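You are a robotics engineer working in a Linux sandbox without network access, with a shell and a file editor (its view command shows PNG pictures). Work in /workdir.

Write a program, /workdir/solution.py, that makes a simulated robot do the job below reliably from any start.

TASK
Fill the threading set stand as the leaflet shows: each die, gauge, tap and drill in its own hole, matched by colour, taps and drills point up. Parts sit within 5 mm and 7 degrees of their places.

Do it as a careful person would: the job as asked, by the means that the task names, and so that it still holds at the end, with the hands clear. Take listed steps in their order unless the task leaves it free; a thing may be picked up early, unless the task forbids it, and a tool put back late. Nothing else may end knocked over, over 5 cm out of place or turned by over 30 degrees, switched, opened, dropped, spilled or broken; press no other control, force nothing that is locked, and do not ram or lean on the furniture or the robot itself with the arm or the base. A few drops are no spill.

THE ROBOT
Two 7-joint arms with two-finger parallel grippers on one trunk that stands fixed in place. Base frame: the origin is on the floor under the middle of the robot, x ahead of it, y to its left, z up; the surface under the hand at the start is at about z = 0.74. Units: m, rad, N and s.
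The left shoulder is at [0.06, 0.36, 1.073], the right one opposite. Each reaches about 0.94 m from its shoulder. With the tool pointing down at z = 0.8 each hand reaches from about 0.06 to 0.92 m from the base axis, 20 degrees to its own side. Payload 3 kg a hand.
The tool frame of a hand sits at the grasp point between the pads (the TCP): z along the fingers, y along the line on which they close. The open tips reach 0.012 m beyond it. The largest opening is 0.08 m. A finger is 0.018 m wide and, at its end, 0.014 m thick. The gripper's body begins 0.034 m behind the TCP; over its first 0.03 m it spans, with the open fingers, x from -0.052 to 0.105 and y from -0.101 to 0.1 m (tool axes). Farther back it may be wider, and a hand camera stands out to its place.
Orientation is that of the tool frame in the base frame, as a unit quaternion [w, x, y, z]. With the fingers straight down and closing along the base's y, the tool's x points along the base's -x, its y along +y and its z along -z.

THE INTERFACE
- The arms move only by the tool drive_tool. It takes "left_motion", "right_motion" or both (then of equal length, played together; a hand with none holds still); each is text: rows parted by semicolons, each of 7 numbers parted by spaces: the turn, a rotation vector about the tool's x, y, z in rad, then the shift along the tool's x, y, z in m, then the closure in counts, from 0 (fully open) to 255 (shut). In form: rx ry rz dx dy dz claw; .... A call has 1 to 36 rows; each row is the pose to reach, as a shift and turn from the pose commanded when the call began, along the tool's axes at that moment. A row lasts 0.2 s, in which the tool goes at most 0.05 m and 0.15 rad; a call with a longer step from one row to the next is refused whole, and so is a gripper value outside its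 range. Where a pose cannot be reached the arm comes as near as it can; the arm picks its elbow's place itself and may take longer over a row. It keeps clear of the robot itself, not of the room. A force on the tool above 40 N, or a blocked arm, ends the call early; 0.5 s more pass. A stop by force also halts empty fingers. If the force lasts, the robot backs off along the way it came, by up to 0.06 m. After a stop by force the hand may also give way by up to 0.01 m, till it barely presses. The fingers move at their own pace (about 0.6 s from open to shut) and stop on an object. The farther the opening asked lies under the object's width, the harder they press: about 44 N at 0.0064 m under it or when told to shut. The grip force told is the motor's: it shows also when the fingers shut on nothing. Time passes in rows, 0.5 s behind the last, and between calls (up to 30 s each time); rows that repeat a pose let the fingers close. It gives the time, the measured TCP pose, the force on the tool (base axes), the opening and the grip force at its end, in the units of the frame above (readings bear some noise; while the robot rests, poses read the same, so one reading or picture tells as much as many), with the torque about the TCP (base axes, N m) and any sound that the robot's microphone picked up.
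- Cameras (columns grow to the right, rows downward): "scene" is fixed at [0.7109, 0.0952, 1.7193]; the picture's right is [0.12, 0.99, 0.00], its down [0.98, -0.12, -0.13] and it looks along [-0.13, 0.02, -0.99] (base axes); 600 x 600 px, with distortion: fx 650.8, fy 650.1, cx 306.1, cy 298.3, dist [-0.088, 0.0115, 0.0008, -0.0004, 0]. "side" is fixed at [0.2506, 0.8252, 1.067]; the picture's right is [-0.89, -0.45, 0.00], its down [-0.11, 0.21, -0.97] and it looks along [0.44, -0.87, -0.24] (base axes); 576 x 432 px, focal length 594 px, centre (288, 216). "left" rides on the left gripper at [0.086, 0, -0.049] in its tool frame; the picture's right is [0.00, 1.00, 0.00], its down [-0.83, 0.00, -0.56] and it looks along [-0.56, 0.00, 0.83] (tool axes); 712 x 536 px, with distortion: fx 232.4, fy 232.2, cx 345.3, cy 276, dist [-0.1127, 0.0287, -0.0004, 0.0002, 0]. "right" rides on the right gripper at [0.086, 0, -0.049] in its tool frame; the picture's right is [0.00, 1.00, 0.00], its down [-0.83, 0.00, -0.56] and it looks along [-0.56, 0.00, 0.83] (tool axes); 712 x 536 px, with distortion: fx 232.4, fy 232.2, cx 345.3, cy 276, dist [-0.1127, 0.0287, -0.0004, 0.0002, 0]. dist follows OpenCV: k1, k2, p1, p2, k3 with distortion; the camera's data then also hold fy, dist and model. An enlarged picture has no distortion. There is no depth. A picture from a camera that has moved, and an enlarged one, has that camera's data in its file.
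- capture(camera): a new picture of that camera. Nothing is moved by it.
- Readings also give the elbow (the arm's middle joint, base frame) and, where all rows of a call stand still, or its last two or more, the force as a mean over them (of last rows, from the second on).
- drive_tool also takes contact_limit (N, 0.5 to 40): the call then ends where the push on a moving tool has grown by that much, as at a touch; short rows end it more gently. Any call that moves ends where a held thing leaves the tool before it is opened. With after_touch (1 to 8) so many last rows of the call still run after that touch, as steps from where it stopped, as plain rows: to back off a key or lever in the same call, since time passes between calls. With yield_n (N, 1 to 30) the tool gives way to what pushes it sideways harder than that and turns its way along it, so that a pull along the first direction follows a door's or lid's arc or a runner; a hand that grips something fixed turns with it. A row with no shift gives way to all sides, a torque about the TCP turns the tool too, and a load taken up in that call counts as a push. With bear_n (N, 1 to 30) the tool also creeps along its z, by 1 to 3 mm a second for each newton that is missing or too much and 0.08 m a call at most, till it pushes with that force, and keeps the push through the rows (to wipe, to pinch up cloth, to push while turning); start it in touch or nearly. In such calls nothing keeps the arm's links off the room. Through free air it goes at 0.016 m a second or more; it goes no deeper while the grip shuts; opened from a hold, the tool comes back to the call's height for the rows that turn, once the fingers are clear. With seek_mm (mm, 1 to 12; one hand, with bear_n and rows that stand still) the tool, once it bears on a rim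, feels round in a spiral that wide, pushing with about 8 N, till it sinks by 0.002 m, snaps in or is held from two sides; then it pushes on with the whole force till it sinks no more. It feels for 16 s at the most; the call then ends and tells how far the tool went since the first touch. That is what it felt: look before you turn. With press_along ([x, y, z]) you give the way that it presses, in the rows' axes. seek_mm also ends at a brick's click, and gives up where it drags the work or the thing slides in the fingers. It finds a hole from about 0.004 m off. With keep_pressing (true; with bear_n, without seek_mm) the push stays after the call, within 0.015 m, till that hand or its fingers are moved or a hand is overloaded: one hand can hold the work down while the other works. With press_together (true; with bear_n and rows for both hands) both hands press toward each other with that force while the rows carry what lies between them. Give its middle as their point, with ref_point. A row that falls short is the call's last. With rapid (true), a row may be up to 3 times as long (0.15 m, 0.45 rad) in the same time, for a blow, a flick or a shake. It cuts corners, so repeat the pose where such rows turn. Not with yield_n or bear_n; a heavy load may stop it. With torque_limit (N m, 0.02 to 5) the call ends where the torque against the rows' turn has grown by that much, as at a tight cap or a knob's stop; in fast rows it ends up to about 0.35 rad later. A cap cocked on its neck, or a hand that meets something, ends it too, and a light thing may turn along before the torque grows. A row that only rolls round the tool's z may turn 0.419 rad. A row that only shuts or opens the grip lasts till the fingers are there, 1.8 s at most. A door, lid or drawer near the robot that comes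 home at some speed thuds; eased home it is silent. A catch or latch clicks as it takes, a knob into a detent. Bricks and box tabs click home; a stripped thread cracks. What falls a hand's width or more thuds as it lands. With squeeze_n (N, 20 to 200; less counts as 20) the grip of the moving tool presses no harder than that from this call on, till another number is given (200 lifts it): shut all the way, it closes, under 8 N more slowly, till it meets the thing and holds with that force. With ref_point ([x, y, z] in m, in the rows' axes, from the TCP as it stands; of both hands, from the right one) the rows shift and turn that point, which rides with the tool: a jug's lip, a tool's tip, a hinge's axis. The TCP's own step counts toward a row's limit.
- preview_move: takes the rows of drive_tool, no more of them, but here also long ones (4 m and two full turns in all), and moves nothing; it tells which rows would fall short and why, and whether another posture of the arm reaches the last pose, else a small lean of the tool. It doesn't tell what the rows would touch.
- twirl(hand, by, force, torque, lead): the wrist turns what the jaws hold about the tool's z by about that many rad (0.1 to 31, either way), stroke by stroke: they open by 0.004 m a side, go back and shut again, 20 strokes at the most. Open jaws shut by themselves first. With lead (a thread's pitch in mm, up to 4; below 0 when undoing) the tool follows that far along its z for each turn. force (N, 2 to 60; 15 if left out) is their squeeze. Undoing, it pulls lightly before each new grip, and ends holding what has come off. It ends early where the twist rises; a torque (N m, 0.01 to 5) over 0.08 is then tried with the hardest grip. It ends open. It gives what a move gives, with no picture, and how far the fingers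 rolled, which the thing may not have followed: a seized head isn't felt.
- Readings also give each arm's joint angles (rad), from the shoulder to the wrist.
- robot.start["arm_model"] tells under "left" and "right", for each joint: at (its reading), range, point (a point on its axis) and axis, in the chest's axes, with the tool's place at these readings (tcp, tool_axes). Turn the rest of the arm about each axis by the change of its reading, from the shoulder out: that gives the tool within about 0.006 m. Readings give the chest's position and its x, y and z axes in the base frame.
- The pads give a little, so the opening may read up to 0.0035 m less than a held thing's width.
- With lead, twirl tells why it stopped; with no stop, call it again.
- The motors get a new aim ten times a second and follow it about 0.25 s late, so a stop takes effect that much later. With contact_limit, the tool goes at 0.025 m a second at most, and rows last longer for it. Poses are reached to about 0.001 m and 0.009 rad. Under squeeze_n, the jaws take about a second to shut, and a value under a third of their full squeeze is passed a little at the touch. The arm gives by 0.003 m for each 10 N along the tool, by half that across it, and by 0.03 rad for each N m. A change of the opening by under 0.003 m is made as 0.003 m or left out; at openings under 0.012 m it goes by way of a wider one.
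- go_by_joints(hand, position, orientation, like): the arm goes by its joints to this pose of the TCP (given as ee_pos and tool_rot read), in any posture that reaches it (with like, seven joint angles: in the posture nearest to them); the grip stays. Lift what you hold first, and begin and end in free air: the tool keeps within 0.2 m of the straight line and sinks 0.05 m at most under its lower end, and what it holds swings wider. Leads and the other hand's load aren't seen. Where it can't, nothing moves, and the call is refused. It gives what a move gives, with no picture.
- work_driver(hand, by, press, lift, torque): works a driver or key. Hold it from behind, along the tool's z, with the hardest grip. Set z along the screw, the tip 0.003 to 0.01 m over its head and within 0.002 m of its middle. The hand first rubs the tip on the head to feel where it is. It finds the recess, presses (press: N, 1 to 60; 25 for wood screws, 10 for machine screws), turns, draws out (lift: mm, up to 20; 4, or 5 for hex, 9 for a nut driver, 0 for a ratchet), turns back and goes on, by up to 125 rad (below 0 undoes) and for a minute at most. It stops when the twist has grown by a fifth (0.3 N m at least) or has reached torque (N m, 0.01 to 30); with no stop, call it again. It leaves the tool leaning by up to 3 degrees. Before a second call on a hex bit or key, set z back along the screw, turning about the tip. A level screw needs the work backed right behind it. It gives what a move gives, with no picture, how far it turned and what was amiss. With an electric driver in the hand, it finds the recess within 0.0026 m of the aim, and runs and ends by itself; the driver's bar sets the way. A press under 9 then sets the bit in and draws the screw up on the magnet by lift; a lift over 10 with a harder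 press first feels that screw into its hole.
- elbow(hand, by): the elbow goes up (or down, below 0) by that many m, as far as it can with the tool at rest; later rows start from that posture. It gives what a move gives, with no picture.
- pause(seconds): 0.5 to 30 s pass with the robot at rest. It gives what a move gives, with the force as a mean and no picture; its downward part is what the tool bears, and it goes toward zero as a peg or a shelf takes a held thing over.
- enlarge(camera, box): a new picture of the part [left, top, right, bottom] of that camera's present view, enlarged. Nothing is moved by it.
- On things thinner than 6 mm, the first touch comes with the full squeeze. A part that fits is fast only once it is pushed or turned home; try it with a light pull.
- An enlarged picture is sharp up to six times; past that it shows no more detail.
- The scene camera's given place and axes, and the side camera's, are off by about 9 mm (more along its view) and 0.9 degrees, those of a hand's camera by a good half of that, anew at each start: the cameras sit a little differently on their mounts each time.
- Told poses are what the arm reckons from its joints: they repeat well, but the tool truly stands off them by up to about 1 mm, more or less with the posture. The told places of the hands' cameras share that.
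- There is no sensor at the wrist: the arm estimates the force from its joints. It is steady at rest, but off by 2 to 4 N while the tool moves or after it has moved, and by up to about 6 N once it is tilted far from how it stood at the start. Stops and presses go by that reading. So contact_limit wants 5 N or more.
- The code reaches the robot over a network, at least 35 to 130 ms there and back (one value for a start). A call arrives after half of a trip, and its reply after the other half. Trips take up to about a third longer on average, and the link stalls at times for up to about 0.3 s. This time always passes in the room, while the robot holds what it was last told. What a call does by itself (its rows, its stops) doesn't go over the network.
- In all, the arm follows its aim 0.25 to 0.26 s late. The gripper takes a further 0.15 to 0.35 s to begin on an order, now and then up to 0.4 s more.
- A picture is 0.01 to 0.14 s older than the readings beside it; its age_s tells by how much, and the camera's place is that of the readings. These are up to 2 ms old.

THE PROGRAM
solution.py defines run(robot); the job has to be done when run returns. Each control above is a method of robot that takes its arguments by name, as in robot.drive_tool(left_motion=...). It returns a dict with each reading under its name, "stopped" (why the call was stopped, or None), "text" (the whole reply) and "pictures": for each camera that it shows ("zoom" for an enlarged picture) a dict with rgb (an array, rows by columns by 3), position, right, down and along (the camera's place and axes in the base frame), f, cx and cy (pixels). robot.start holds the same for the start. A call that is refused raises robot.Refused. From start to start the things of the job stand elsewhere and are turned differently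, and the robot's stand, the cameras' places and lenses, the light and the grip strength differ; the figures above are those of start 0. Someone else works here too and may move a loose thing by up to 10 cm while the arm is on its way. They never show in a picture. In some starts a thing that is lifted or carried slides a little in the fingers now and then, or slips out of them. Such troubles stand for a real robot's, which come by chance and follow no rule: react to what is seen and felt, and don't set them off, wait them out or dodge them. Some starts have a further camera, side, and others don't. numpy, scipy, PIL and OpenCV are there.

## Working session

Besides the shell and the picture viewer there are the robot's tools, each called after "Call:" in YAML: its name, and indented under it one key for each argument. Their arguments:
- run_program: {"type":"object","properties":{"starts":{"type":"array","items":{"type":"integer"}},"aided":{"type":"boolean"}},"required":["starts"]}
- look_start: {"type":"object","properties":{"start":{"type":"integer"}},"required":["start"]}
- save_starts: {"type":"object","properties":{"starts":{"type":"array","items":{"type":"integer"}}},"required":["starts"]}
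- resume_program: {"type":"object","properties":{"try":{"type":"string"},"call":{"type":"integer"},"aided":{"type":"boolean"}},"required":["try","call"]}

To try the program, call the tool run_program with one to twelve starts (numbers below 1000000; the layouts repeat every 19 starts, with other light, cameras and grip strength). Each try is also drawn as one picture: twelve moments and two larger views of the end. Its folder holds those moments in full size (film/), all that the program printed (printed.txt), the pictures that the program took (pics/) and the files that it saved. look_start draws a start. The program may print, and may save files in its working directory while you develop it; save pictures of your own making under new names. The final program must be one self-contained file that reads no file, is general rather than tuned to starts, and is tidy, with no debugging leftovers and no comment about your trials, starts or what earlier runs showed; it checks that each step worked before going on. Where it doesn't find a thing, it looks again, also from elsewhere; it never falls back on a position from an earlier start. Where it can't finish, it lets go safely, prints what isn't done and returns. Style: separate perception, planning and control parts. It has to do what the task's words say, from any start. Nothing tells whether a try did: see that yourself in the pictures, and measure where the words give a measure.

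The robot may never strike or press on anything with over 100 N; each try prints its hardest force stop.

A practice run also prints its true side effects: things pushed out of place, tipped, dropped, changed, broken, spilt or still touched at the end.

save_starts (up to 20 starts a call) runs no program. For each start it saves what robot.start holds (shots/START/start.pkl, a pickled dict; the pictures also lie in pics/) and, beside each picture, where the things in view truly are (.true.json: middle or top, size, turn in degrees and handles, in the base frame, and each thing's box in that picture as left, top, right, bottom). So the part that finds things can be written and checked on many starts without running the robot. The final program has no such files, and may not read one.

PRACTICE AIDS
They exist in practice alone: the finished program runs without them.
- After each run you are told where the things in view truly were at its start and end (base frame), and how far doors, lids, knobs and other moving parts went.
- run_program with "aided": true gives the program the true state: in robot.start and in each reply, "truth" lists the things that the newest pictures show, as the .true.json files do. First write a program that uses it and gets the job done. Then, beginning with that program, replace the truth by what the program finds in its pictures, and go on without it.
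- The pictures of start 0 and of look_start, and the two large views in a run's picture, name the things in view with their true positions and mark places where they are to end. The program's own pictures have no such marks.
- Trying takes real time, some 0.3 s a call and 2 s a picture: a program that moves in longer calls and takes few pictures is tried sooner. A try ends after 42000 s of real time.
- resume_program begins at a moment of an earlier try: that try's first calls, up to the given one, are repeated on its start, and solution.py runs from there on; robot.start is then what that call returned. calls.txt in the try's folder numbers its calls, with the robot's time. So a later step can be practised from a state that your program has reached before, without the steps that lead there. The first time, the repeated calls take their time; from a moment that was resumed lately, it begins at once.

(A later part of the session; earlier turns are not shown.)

View /workdir/v/a.png

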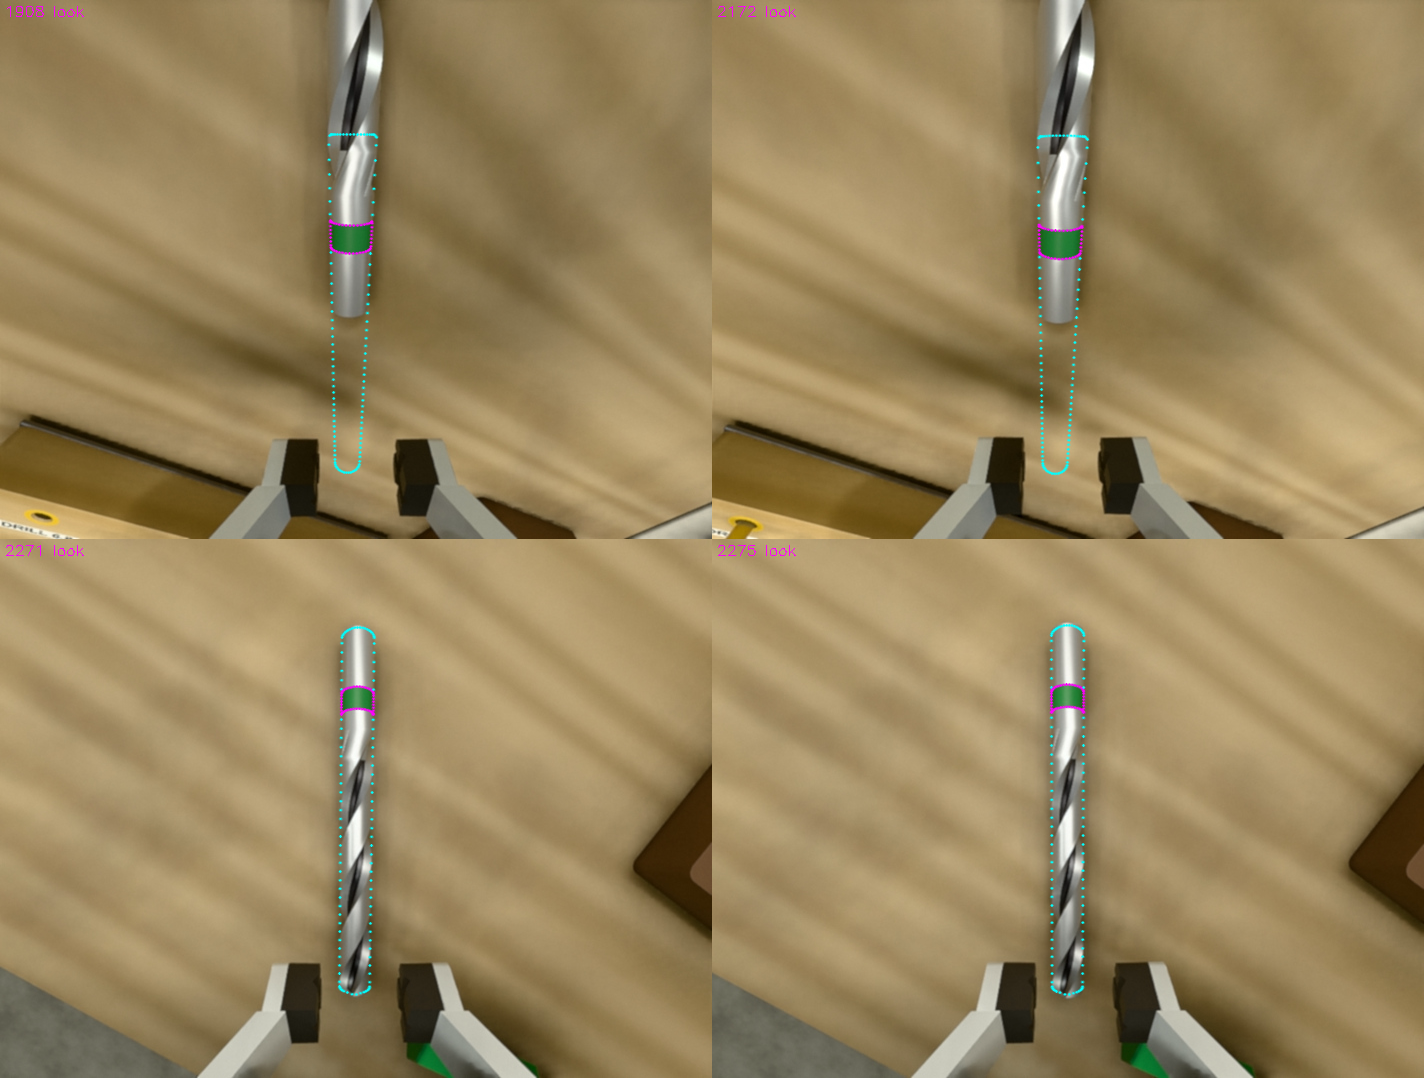

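```bash
cd /workdir && wc -l src/*.py && cat src/1_model.py src/2_views.py
```

```text
   237 src/1_model.py
   301 src/2_views.py
   378 src/3_parts.py
   349 src/4_plan.py
   168 src/5_control.py
   566 src/6_task.py
  1999 total
"""Fill the threading set stand: dies, then gauges, taps and drills, each into the hole of its colour.

The file has five parts: what is known of the things (model), finding them in pictures (perception),
choosing grasps and ways (planning), moving the arms (control) and the job itself (task).
"""
import itertools

import cv2
import numpy as np
from scipy.spatial.transform import Rotation

# ======================================================================================================
# Model: poses, and the shapes of the stand and its parts
# ======================================================================================================

MM = 1e-3
UP = np.array([0.0, 0.0, 1.0])
HANDS = ("left", "right")
COLOURS = ("yellow", "blue", "red", "green")
KINDS = ("die", "gauge", "tap", "drill")  # in the leaflet's order
MARK, BODY, VAGUE = range(3)  # areas of a part's surface: the telling one, the less sure one, and the rest

TABLE_Z = 0.74
RACK_Z = TABLE_Z + 26 * MM
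STAND_Z = TABLE_Z + 36 * MM
RING_Z = STAND_Z + 0.6 * MM  # the printed rings, where the stand's frame has its origin
STAND_HALF = np.array([0.12, 0.09])
WOOD_TINT = np.array([0.125, 0.0, -0.29])  # logarithms of red, green and blue over green
LEAFLET_SLOPE = 2.0
LEAFLET_TOP = TABLE_Z + 0.28


def unit(v):
    return v / np.maximum(np.linalg.norm(v, axis=-1, keepdims=True), 1e-12)


def turn(vector):
    return Rotation.from_rotvec(vector).as_matrix()


def about_up(angle):
    return turn(UP * angle)


def wrap(angle, period=2 * np.pi):
    return (angle + period / 2) % period - period / 2


def grid(*axes):
    return np.stack(np.meshgrid(*axes, indexing="ij"), -1).reshape(-1, len(axes))


class Pose:
    """A rigid frame: rotation matrix R and origin p."""

    def __init__(self, R=None, p=(0, 0, 0)):
        self.R = np.eye(3) if R is None else np.array(R, float)
        self.p = np.array(p, float)

    def __call__(self, points):
        return np.asarray(points) @ self.R.T + self.p

    def __matmul__(self, other):
        return Pose(self.R @ other.R, self(other.p))

    def inverse(self):
        return Pose(self.R.T, -self.R.T @ self.p)

    def shifted(self, by):
        return Pose(self.R, self.p + by)

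    def nudged(self, step):
        """This frame shifted by step[:3] and turned about its origin by step[3:], in the outer axes."""
        return Pose(turn(step[3:]) @ self.R, self.p + step[:3])

    def swung(self, vector, centre):
        """This frame turned about a point."""
        return Pose(turn(vector), centre) @ self.shifted(-centre)

    def step_to(self, other):
        return np.r_[other.p - self.p, Rotation.from_matrix(other.R @ self.R.T).as_rotvec()]

    @property
    def axis(self):
        return self.R[:, 2]

    @property
    def lean(self):
        return np.arccos(np.clip(self.R[2, 2], -1, 1))

    @property
    def yaw(self):
        return np.arctan2(self.R[1, 0], self.R[0, 0])


def joint_twists(model, chest, angles):
    """For each joint of an arm: the shift and turn, at the base's origin, that one rad of it gives the hand."""
    frame, twists = chest, []
    for point, axis, at, angle in zip(model["point"], model["axis"], model["at"], angles):
        twists.append(np.r_[np.cross(frame(point), frame.R @ axis), frame.R @ axis])
        frame = frame @ Pose().swung(np.multiply(axis, angle - at), np.array(point))
    return np.array(twists)


class Calibration:
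    """How a camera truly sits: the shift and turn of its mount, and how far each joint is off its reading."""

    SPREAD = np.array([6 * MM] * 3 + [0.01] * 3 + [0.0035] * 7)

    def __init__(self, mount=(0,) * 6, joints=(0,) * 7):
        self.mount, self.joints = np.array(mount, float), np.array(joints, float)

    def plus(self, step):
        return Calibration(self.mount + step[:6], self.joints + step[6:])

    def arm_error(self, twists):
        """What takes a told pose of the hand to the true one."""
        return Pose().nudged(self.joints @ twists)

    def camera_pose(self, told, twists):
        return self.arm_error(twists) @ told @ Pose().nudged(self.mount)


class Part:
    """One part of the set. Its frame has the origin at its foot and z along its axis; a gauge's flats face +-y."""

    LENGTH = dict(die=(9, 11, 14, 18), gauge=(66, 70, 74, 78), tap=(72, 80, 89, 102), drill=(109, 117, 133, 160))
    FOOT = dict(die=(25, 30, 38, 45), gauge=(8, 10, 12, 16), tap=(8, 10, 9, 12.5), drill=(6.8, 8.5, 10.2, 14))
    HEAD = dict(die=(25, 30, 38, 45), gauge=(12, 14, 16, 20), tap=(8, 10, 12, 16), drill=(6.8, 8.5, 10.2, 14))
    ROW = dict(die=-52, gauge=-2, tap=36, drill=73)
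    RACK_DEPTH = dict(die=0, gauge=20, tap=22, drill=22)
    HOLE_DEPTH = dict(die=5, gauge=20, tap=22, drill=22)

    def __init__(self, kind, colour):
        size = COLOURS.index(colour)
        self.kind, self.colour, self.name = kind, colour, f"{colour} {kind}"
        self.length = self.LENGTH[kind][size] * MM
        self.foot_radius = self.FOOT[kind][size] * MM / 2
        self.head_radius = self.HEAD[kind][size] * MM / 2
        self.rack_depth = self.RACK_DEPTH[kind] * MM
        self.hole_depth = self.HOLE_DEPTH[kind] * MM
        self.hole = np.array([-87 + 58 * size, self.ROW[kind], 0]) * MM
        self.ring_radius = self.foot_radius + 3.7 * MM
        metal = "brass" if kind == "tap" else "steel"
        self.mark, self.body, self.paint = (metal, colour, BODY) if kind == "die" else (colour, metal, MARK)
        self.mesh = Mesh(self.profile(), self.paint)
        marked = self.mesh.centres[self.mesh.area == MARK, 2]
        self.paint_height = (marked.min() + marked.max()) / 2

    def radius_at(self, height):
        """The outer radius, a gauge's corners included."""
        wide = self.head_radius * (1.155 if self.kind == "gauge" else 1)
        return np.where(height > (20 * MM if self.kind == "gauge" else 0.6 * self.length), wide, self.foot_radius)

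    def spine(self, pose):
        """Points along the axis and the radius at each."""
        heights = np.linspace(0, self.length, int(self.length / (3 * MM)) + 2)
        return pose(heights[:, None] * UP), self.radius_at(heights)

    def profile(self):
        """Rings from the foot up: height and radius in mm, the area from there on, and whether it is six-sided."""
        top, foot, head = self.length / MM, self.foot_radius / MM, self.head_radius / MM
        if self.kind == "die":
            bevel, band = 0.5 + 0.02 * top, 0.29 * top
            return [(0, 0, VAGUE), (0, 0.7 * foot, MARK), (0, 0.85 * foot, MARK), (0, foot - bevel, VAGUE),
                    (bevel, foot, BODY), (band, foot, VAGUE), (top - band, foot, BODY), (top - bevel, foot, MARK),
                    (top, foot - bevel, MARK), (top, 0.85 * foot, MARK), (top, 0.7 * foot, VAGUE), (top, 0, VAGUE)]
        if self.kind == "gauge":
            return [(0, 0, VAGUE), (0, foot - 0.1, VAGUE), (2, foot - 0.1, BODY), (15, foot - 0.1, VAGUE),
                    (15, 0.7 * foot, VAGUE), (20, 0.7 * foot, MARK), (20, head - 1, MARK, True),
                    (21, head, MARK, True), (top - 1, head, MARK, True), (top, head - 1, MARK, True), (top, 0, MARK)]
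        if self.kind == "tap":
            return [(0, 0, VAGUE), (0, foot, VAGUE), (13, foot, BODY), (24, foot, MARK), (33, foot, BODY),
                    (0.66 * top, foot, BODY), (0.68 * top, 0.93 * head, BODY), (top, 0.85 * head, BODY), (top, 0, BODY)]
        return [(0, 0, BODY), (0, foot - 0.6, BODY), (0.6, foot, BODY), (24, foot, MARK), (33, foot, BODY),
                (top - 0.6 * foot, foot, BODY), (top, 0, BODY)]


class Mesh:
    """A turned shape as small faces, with the edges between them, each listed once from either side."""

    SIDES = 36

    def __init__(self, profile, paint):
        angles = np.arange(self.SIDES) * 2 * np.pi / self.SIDES
        circle = np.c_[np.cos(angles), np.sin(angles), 0 * angles]
        hexagon = circle / np.cos(wrap(angles - np.pi / 6, np.pi / 3))[:, None]
        rings = [((hexagon if six else circle * 1.0025) * radius + UP * z) * MM for z, radius, _, *six in profile]
        corners, areas = [], []
        for low, high, (_, _, area, *_) in zip(rings, rings[1:], profile):
            pieces = int(np.ceil(max(high[0, 2] - low[0, 2], 1e-9) / ((1.5 if area == MARK else 4) * MM)))
            corners += [low + (high - low) * k / pieces for k in range(pieces)]
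            areas += [area] * pieces
        corners = np.array(corners + rings[-1:])
        beside = np.roll(corners, -1, 1)
        self.heights, self.radii = corners[:, 0, 2], np.linalg.norm(corners[..., :2], axis=2).min(1)
        self.corners = corners.reshape(-1, 3)
        self.centres = ((corners + beside)[:-1] + (corners + beside)[1:]).reshape(-1, 3) / 4
        self.normals = unit(np.cross(beside[1:] - corners[:-1], corners[1:] - beside[:-1])).reshape(-1, 3)
        self.area = np.repeat(areas, self.SIDES)
        face = np.arange(len(self.centres)).reshape(-1, self.SIDES)
        pairs = np.r_[np.c_[face[:-1].ravel(), face[1:].ravel()], np.c_[np.roll(face, 1, 1).ravel(), face.ravel()]]
        self.inner, self.outer = np.r_[pairs, pairs[:, ::-1]].T
        starts = np.concatenate([corners[1:-1], corners[:-1]] * 2).reshape(-1, 3)
        ends = np.concatenate([beside[1:-1], corners[1:]] * 2).reshape(-1, 3)
        self.edge_points, self.edge_tangents = (starts + ends) / 2, unit(ends - starts)
        within, beyond = self.area[self.inner], self.area[self.outer]
        self.border = (within == MARK) & (beyond == BODY) | (within == paint) & (beyond != paint)
        bent = np.sum(self.normals[self.inner] * self.normals[self.outer], 1) < 0.85
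        self.crease = bent & (within == MARK) & (beyond == MARK) & (self.inner < self.outer)

    def hidden(self, points, eye):
        """Which points the shape itself hides from the eye."""
        along = points[:, None] + unit(eye - points)[:, None] * np.arange(2, 40, 2)[:, None] * MM
        radius = np.interp(along[..., 2], self.heights, self.radii, left=0, right=0)
        return np.any(np.linalg.norm(along[..., :2], axis=2) < radius - 0.4 * MM, 1)

    def seen_from(self, eye):
        """Faces in sight (centres, areas), and the outline (points, tangents, way out, area within)."""
        facing = np.sum(self.normals * unit(eye - self.centres), 1)
        inner, outer = self.inner, self.outer
        rim = (facing[inner] > 0) & (facing[outer] <= 0) & (self.area[inner] != VAGUE)
        border = self.border & (np.minimum(facing[inner], facing[outer]) > 0)
        crease = self.crease & (np.minimum(facing[inner], facing[outer]) > 0.15)
        outward = np.where(rim[:, None], self.normals[inner] + self.normals[outer],
                           self.edge_points - self.centres[inner])
        glancing = (np.abs(self.normals[inner, 2]) > 0.9) & (facing[inner] < 0.3)  # such a face looks grey
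        within = np.where(crease | glancing, VAGUE, self.area[inner])
        edges = np.flatnonzero(rim | border | crease)
        edges = edges[~self.hidden(self.edge_points[edges], eye)]
        faces = np.flatnonzero((facing > 0.25) & (self.area != VAGUE))[::5]
        faces = faces[~self.hidden(self.centres[faces], eye)]
        return ((self.centres[faces], self.area[faces]),
                (self.edge_points[edges], self.edge_tangents[edges], unit(outward[edges]), within[edges]))


PARTS = [Part(kind, colour) for kind in KINDS for colour in COLOURS]


# ======================================================================================================
# Perception: pictures
# ======================================================================================================

class View:
    """One picture with its camera's geometry and its colour maps."""

    def __init__(self, picture, twists, calibration, cast):
        self.picture, self.rgb, self.twists, self.cast = picture, picture["rgb"], twists, np.array(cast, np.float32)
        self.size = np.array(self.rgb.shape[1::-1])
        self.focal = np.array([picture["f"], picture.get("fy", picture["f"])], float)
        self.centre = np.array([picture["cx"], picture["cy"]]) - 0.5
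        self.dist = np.array(picture.get("dist", np.zeros(5)), float)
        axes = np.column_stack([picture["right"], picture["down"], picture["along"]])
        self.told = Pose(Rotation.from_matrix(axes).as_matrix(), picture["position"])
        self.pose = calibration.camera_pose(self.told, twists)
        self._maps = {}

    def project(self, points, pose=None):
        """Pixels of points; those behind the camera or far outside its view land off the picture."""
        pose = pose or self.pose
        local = (np.asarray(points) - pose.p) @ pose.R
        depth = np.maximum(local[..., 2], 1e-4)
        x, y = local[..., 0] / depth, local[..., 1] / depth
        if self.dist.any():
            k1, k2, p1, p2, _ = self.dist
            r2 = np.minimum(x * x + y * y, 6.0)
            gain = 1 + r2 * (k1 + k2 * r2)
            x, y = (x * gain + 2 * p1 * x * y + p2 * (r2 + 2 * x * x),
                    y * gain + 2 * p2 * x * y + p1 * (r2 + 2 * y * y))
        return np.stack([x, y], -1) * self.focal + self.centre

    def rays(self, pixels):
        matrix = np.array([[self.focal[0], 0, self.centre[0]], [0, self.focal[1], self.centre[1]], [0, 0, 1]])
        flat = cv2.undistortPoints(np.array(pixels, float).reshape(-1, 1, 2), matrix, self.dist)[:, 0]
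        return unit(np.c_[flat, np.ones(len(flat))]) @ self.pose.R.T

    def on_level(self, pixels, z):
        rays = self.rays(pixels)
        return self.pose.p + rays * (z - self.pose.p[2]) / rays[:, 2:]

    def inside(self, pixels, border=2):
        return np.all((pixels >= border) & (pixels <= self.size - 1 - border), -1)

    def pixels_per_metre(self, point):
        return self.focal[0] / max((point - self.pose.p) @ self.pose.axis, 0.01)

    def map(self, name):
        """In thousandths: 'log' is the picture's logarithm; a colour's name gives how strongly each pixel has it."""
        if name not in self._maps:
            if name == "log":
                result = np.log(cv2.GaussianBlur(self.rgb.astype(np.float32), (0, 0), 0.7) + 14) - self.cast
            else:
                result = colour_strength(self.map("log") * np.float32(1e-3), name)
            self._maps[name] = np.int16(result * 1000)
        return self._maps[name]

    def sample(self, name, pixels):
        """A map's values at any array of pixels; zero off the picture."""
        flat = np.clip(pixels, -9, 9999).reshape(-1, 2)
        count, width = len(flat), 1024
        padded = np.zeros(((count // width + 1) * width, 2), np.float32)
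        padded[:count] = flat
        image = self.map(name)
        values = cv2.remap(image, padded.reshape(-1, width, 2), None, cv2.INTER_LINEAR) * np.float32(1e-3)
        return values.reshape((-1,) + image.shape[2:])[:count].reshape(pixels.shape[:-1] + image.shape[2:])


def ramp(value, zero, one):
    return np.clip((value - zero) / (one - zero), 0, 1)


def colour_strength(log, colour):
    """Zero on wood. For the four colours near one on the stand's printed rings and more on the parts."""
    r, g, b = log[..., 0], log[..., 1], log[..., 2]
    if colour == "steel":
        return 1.25 * ramp(g - b, 0.29, 0.19) * ramp(g - b, -0.3, -0.2) * ramp(np.abs(r - g - 0.05), 0.2, 0.13)
    if colour == "brass":
        return 1.25 * ramp(g - b, 0.32, 0.44) * ramp(g - b, 1.3, 1.0) * ramp(np.abs(r - g - 0.16), 0.22, 0.14)
    if colour == "red":
        strength = (r - np.maximum(g, b) - 0.3) / 0.45
    elif colour == "green":
        strength = (g - np.maximum(r, b) + 0.05) / 0.45
    elif colour == "blue":
        strength = (b - np.maximum(r, g) + 0.03) / 0.45
    else:
        strength = (g - b - 0.38 - 3 * np.maximum(np.abs(r - g - 0.2) - 0.25, 0)) / 0.5
    return np.maximum(strength, 0)


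def colour_cast(view, stand):
    """The camera's colour cast, from how the stand's bare wood looks in one of its views."""
    pixels = view.project(stand(grid(np.arange(-0.1, 0.1, 0.004), np.arange(-0.08, 0.08, 0.004), [0])))
    log = view.sample("log", pixels[view.inside(pixels)]) + view.cast
    return np.median(log - log[:, 1:2], 0) - WOOD_TINT


def peak(profiles, offsets):
    """Place (between the samples) and height of each row's highest point."""
    rows = np.arange(len(profiles))
    best = np.clip(profiles.argmax(1), 1, profiles.shape[1] - 2)
    before, top, after = profiles[rows, best - 1], profiles[rows, best], profiles[rows, best + 1]
    fraction = np.clip(0.5 * (before - after) / np.minimum(before - 2 * top + after, -1e-9), -1, 1)
    interior = top >= np.maximum(before, after)
    return offsets[best] + fraction * (offsets[1] - offsets[0]), top * interior


def across(view, pose, outline):
    """Pixels of an outline's points, its outward normals in the picture, and how many pixels a mm outward makes."""
    points, tangents, outward = outline[:3]
    pixels = view.project(pose(points))
    normals = unit(view.project(pose(points + tangents * 1e-5)) - pixels)[:, ::-1] * [-1, 1]
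    per_mm = np.sum((view.project(pose(points + outward * 0.1 * MM)) - pixels) * normals, 1) * 10
    return pixels, normals * np.where(per_mm < 0, -1, 1)[:, None], np.abs(per_mm)


def contrast_across(view, colour, pixels, side):
    """How much of a colour ends at these pixels going outward or, with no colour, how much anything changes."""
    inner, outer = (view.sample(colour or "log", pixels + sign * side) for sign in (-1, 1))
    if colour:
        return np.minimum(inner, 2.5) - np.minimum(outer, 2.5)
    change = inner - outer
    brightness = change.mean(-1)
    return np.hypot(brightness, 2 * np.linalg.norm(change - brightness[..., None], axis=-1))


class Edges:
    """The edges in one view that lie nearest, within reach, to an outline at a given pose."""

    def __init__(self, view, pose, outline, colour, reach, contrast):
        pixels, normals, per_mm = across(view, pose, outline)
        offsets = np.linspace(-1, 1, 25)
        span = np.maximum(per_mm * reach / MM, 2.5)
        line = pixels[:, None] + (span[:, None] * offsets)[..., None] * normals[:, None]
        side = normals[:, None] * np.maximum(np.clip(0.5 * per_mm, 0.8, 1.5), span / 16)[:, None, None]
        offset, height = peak(contrast_across(view, colour, line, side) * (1 - 0.4 * offsets ** 2), offsets)
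        good = (height > contrast) & (per_mm > 0.7) & view.inside(line[:, [0, -1]]).all(1)
        self.view, self.points, self.normals = view, outline[0][good], normals[good]
        self.pixels = (pixels + (offset * span)[:, None] * normals)[good]

    def residuals(self, pose):
        """Distances in pixels from the found edges to the outline."""
        return np.sum((self.view.project(pose(self.points)) - self.pixels) * self.normals, 1)


def robust_solve(residuals, start, sigma, rounds=4):
    """Gauss-Newton with outliers weighed down and a prior of zero +- sigma; gives the solution and its covariance."""
    x, sigma = np.array(start, float), np.asarray(sigma, float)
    for _ in range(rounds):
        r = residuals(x)
        slopes = np.column_stack([(residuals(x + step) - r) / 1e-6 for step in np.eye(len(x)) * 1e-6])
        weighted = slopes.T / (1 + (r / 2) ** 2)
        information = weighted @ slopes + np.diag(sigma ** -2)
        x = x - np.linalg.solve(information, weighted @ r + x / sigma ** 2)
    return x, np.linalg.inv(information)


# ======================================================================================================
# Perception: the stand
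# ======================================================================================================

def search_stand(view, centre, half, yaws, cell=1.5 * MM):
    """Rough pose of the stand's top, by matching its sixteen rings against the view laid flat, and a 0..1 score."""
    margin = 0.14
    xs, ys = (np.arange(c - h - margin, c + h + margin, cell) for c, h in zip(centre, half))
    pixels = view.project(grid(xs, ys, [RING_Z])).reshape(len(xs), len(ys), 2)
    painted = {colour: np.minimum(view.sample(colour, pixels), 0.6) / 0.6 for colour in COLOURS}
    distance = np.hypot(*np.mgrid[-24:25, -24:25]) * cell
    responses = []
    for part in PARTS:
        ring = np.abs(distance - part.ring_radius + 1.3 * MM) < 1.1 * MM
        around = np.abs(distance - part.ring_radius - 3 * MM) < 1.1 * MM
        kernel = (ring / ring.sum() - around / around.sum()).astype(np.float32)
        response = cv2.filter2D(painted[part.colour], -1, kernel)
        responses.append(cv2.GaussianBlur(cv2.dilate(np.maximum(response, 0), np.ones((3, 3))), (0, 0), 1))
    edge = int(margin / cell)
    rows, columns = len(xs) - 2 * edge, len(ys) - 2 * edge
    best = (-1.0, None)
    for yaw in yaws:
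        total = np.zeros((rows, columns), np.float32)
        for part, response in zip(PARTS, responses):
            i, j = np.round((about_up(yaw) @ part.hole)[:2] / cell).astype(int) + edge
            total += response[i:i + rows, j:j + columns]
        i, j = np.unravel_index(total.argmax(), total.shape)
        if total[i, j] / len(PARTS) > best[0]:
            best = (total[i, j] / len(PARTS), Pose(about_up(yaw), [xs[i + edge], ys[j + edge], RING_Z]))
    return best[1], best[0]


def ring_edges(view, stand, reach):
    """The outer edges of the sixteen rings, one Edges each."""
    found = []
    for part in PARTS:
        angles = np.linspace(0, 2 * np.pi, 48 if part.kind == "die" else 24, endpoint=False)
        outward = np.c_[np.cos(angles), np.sin(angles), 0 * angles]
        outline = (part.hole + part.ring_radius * outward, np.cross(UP, outward), outward)
        found.append(Edges(view, stand, outline, part.colour, reach, contrast=0.2))
    return found


def fit_stand(views, guess, known):
    """The stand's pose as views from one place show it, and how many rings agree with it."""
    sigma = [2 * MM, 2 * MM, 1 * MM, 0.004, 0.004, 0.006] if known else [10 * MM, 10 * MM, 20 * MM, 0.02, 0.02, 0.05]
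    step, rings = np.zeros(6), []
    for reach, noise in ((3 * MM, 3.0), (2 * MM, 1.5), (1.2 * MM, 0.7), (0.8 * MM, 0.4)):
        rings = [ring for view in views for ring in ring_edges(view, guess.nudged(step), reach)]
        step, _ = robust_solve(
            lambda x: np.concatenate([ring.residuals(guess.nudged(x)) for ring in rings]) / noise, step, sigma)
    stand = guess.nudged(step)
    matched = np.array([np.sum(np.abs(ring.residuals(stand)) < 1) >= 9 for ring in rings])
    return stand, int(matched.reshape(len(views), -1).any(0).sum())


def calibrate(sightings, calibrations, guess):
    """Better calibrations of both hands' cameras, the stand's pose, and the worst miss that remains.
    Each hand has a list of sightings: a view, and the stand's pose in that view's camera frame."""
    def unpack(x):
        return (guess.nudged(np.r_[x[:2], 0, 0, 0, x[2]]),
                {hand: calibrations[hand].plus(step) for hand, step in zip(HANDS, x[3:].reshape(2, -1))})

    def misses(x):
        stand, tried = unpack(x)
        return np.array([stand.step_to(tried[hand].camera_pose(view.told, view.twists) @ seen)
                         for hand in HANDS for view, seen in sightings[hand]])

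    sigma, noise = np.r_[0.05, 0.05, 0.1, np.tile(Calibration.SPREAD, 2)], [0.25 * MM] * 3 + [0.001] * 3
    x, _ = robust_solve(lambda x: (misses(x) / noise).ravel(), np.zeros(len(sigma)), sigma, rounds=25)
    return *unpack(x), np.abs(misses(x)[:, :3]).max()


def level(stand):
    """A pose of the stand with its tilt and height put right."""
    return Pose(about_up(stand.yaw), [stand.p[0], stand.p[1], RING_Z])


# ======================================================================================================
# Perception: the surroundings
# ======================================================================================================

CELL = 2 * MM
MAP_X, MAP_Y = np.arange(0.1, 1.2, CELL), np.arange(-0.8, 0.8, CELL)
MAP_POINTS = grid(MAP_X, MAP_Y, [TABLE_Z]).reshape(len(MAP_X), len(MAP_Y), 3)


def cell_of(points):
    i = np.clip(np.rint((points[..., 0] - MAP_X[0]) / CELL).astype(int), 0, len(MAP_X) - 1)
    j = np.clip(np.rint((points[..., 1] - MAP_Y[0]) / CELL).astype(int), 0, len(MAP_Y) - 1)
    return i, j


def disc(radius):
    size = 2 * int(round(radius / CELL)) + 1
    return cv2.getStructuringElement(cv2.MORPH_ELLIPSE, (size, size))


def find_leaflet(view, stand):
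    """Frame on the line behind the stand where the white leaflet meets the table; its x points away."""
    ahead, skew = grid(np.arange(0.08, 0.5, CELL), np.radians(np.arange(-15, 16))).T[:, :, None]
    along = np.linspace(-0.15, 0.15, 40)

    def whiteness(offset):
        x = stand.p[0] + ahead + offset - np.tan(skew) * along
        points = np.stack(np.broadcast_arrays(x, stand.p[1] + along, TABLE_Z), -1)
        return view.sample("log", view.project(points))[..., 2]

    score = np.clip(whiteness(3 * MM) - np.maximum(whiteness(-3 * MM), whiteness(-12 * MM)), -0.3, 0.3).mean(1)
    nearest = ahead[score >= 0.75 * score.max(), 0].min()
    best = np.argmax(score * (ahead[:, 0] < nearest + 15 * MM))
    return Pose(about_up(skew[best, 0]), [stand.p[0] + ahead[best, 0], stand.p[1], TABLE_Z])


def map_clutter(view, stand):
    """Where the view shows something other than bare table or the stand; things as small as the parts are left out."""
    log = view.sample("log", view.project(MAP_POINTS))
    tint = log - log[..., 1:2] - WOOD_TINT
    wood = (np.abs(tint[..., 0]) < 0.06) & (np.abs(tint[..., 2] + 0.02) < 0.15) & (log[..., 1] > 0)
    other = cv2.medianBlur((~wood & ~covered_by_stand(stand, 20 * MM)).astype(np.uint8), 9)
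    return cv2.morphologyEx(other, cv2.MORPH_OPEN, disc(24 * MM)) > 0


def map_racks(slots):
    """Where the racks are, from the places of the parts that stand in them."""
    mask = np.zeros(MAP_POINTS.shape[:2], np.uint8)
    if not len(slots):
        return mask > 0
    cells = np.column_stack(cell_of(np.array(slots))[::-1])
    for cell in cells:
        cv2.circle(mask, (int(cell[0]), int(cell[1])), int(70 * MM / CELL), 1, -1)
    count, labels = cv2.connectedComponents(mask)
    mask[:] = 0
    for label in range(1, count):
        middle, size, angle = cv2.minAreaRect(cells[labels[cells[:, 1], cells[:, 0]] == label].astype(np.float32))
        size = np.array(size) + np.where(np.array(size) * CELL > 0.1, 68, 54) * MM / CELL
        cv2.fillConvexPoly(mask, np.int32(np.rint(cv2.boxPoints((middle, tuple(size), angle)))), 1)
    return mask > 0


def covered_by_stand(stand, margin=0.0):
    return (np.abs(stand.inverse()(MAP_POINTS)[..., :2]) < STAND_HALF + margin).all(-1)
```

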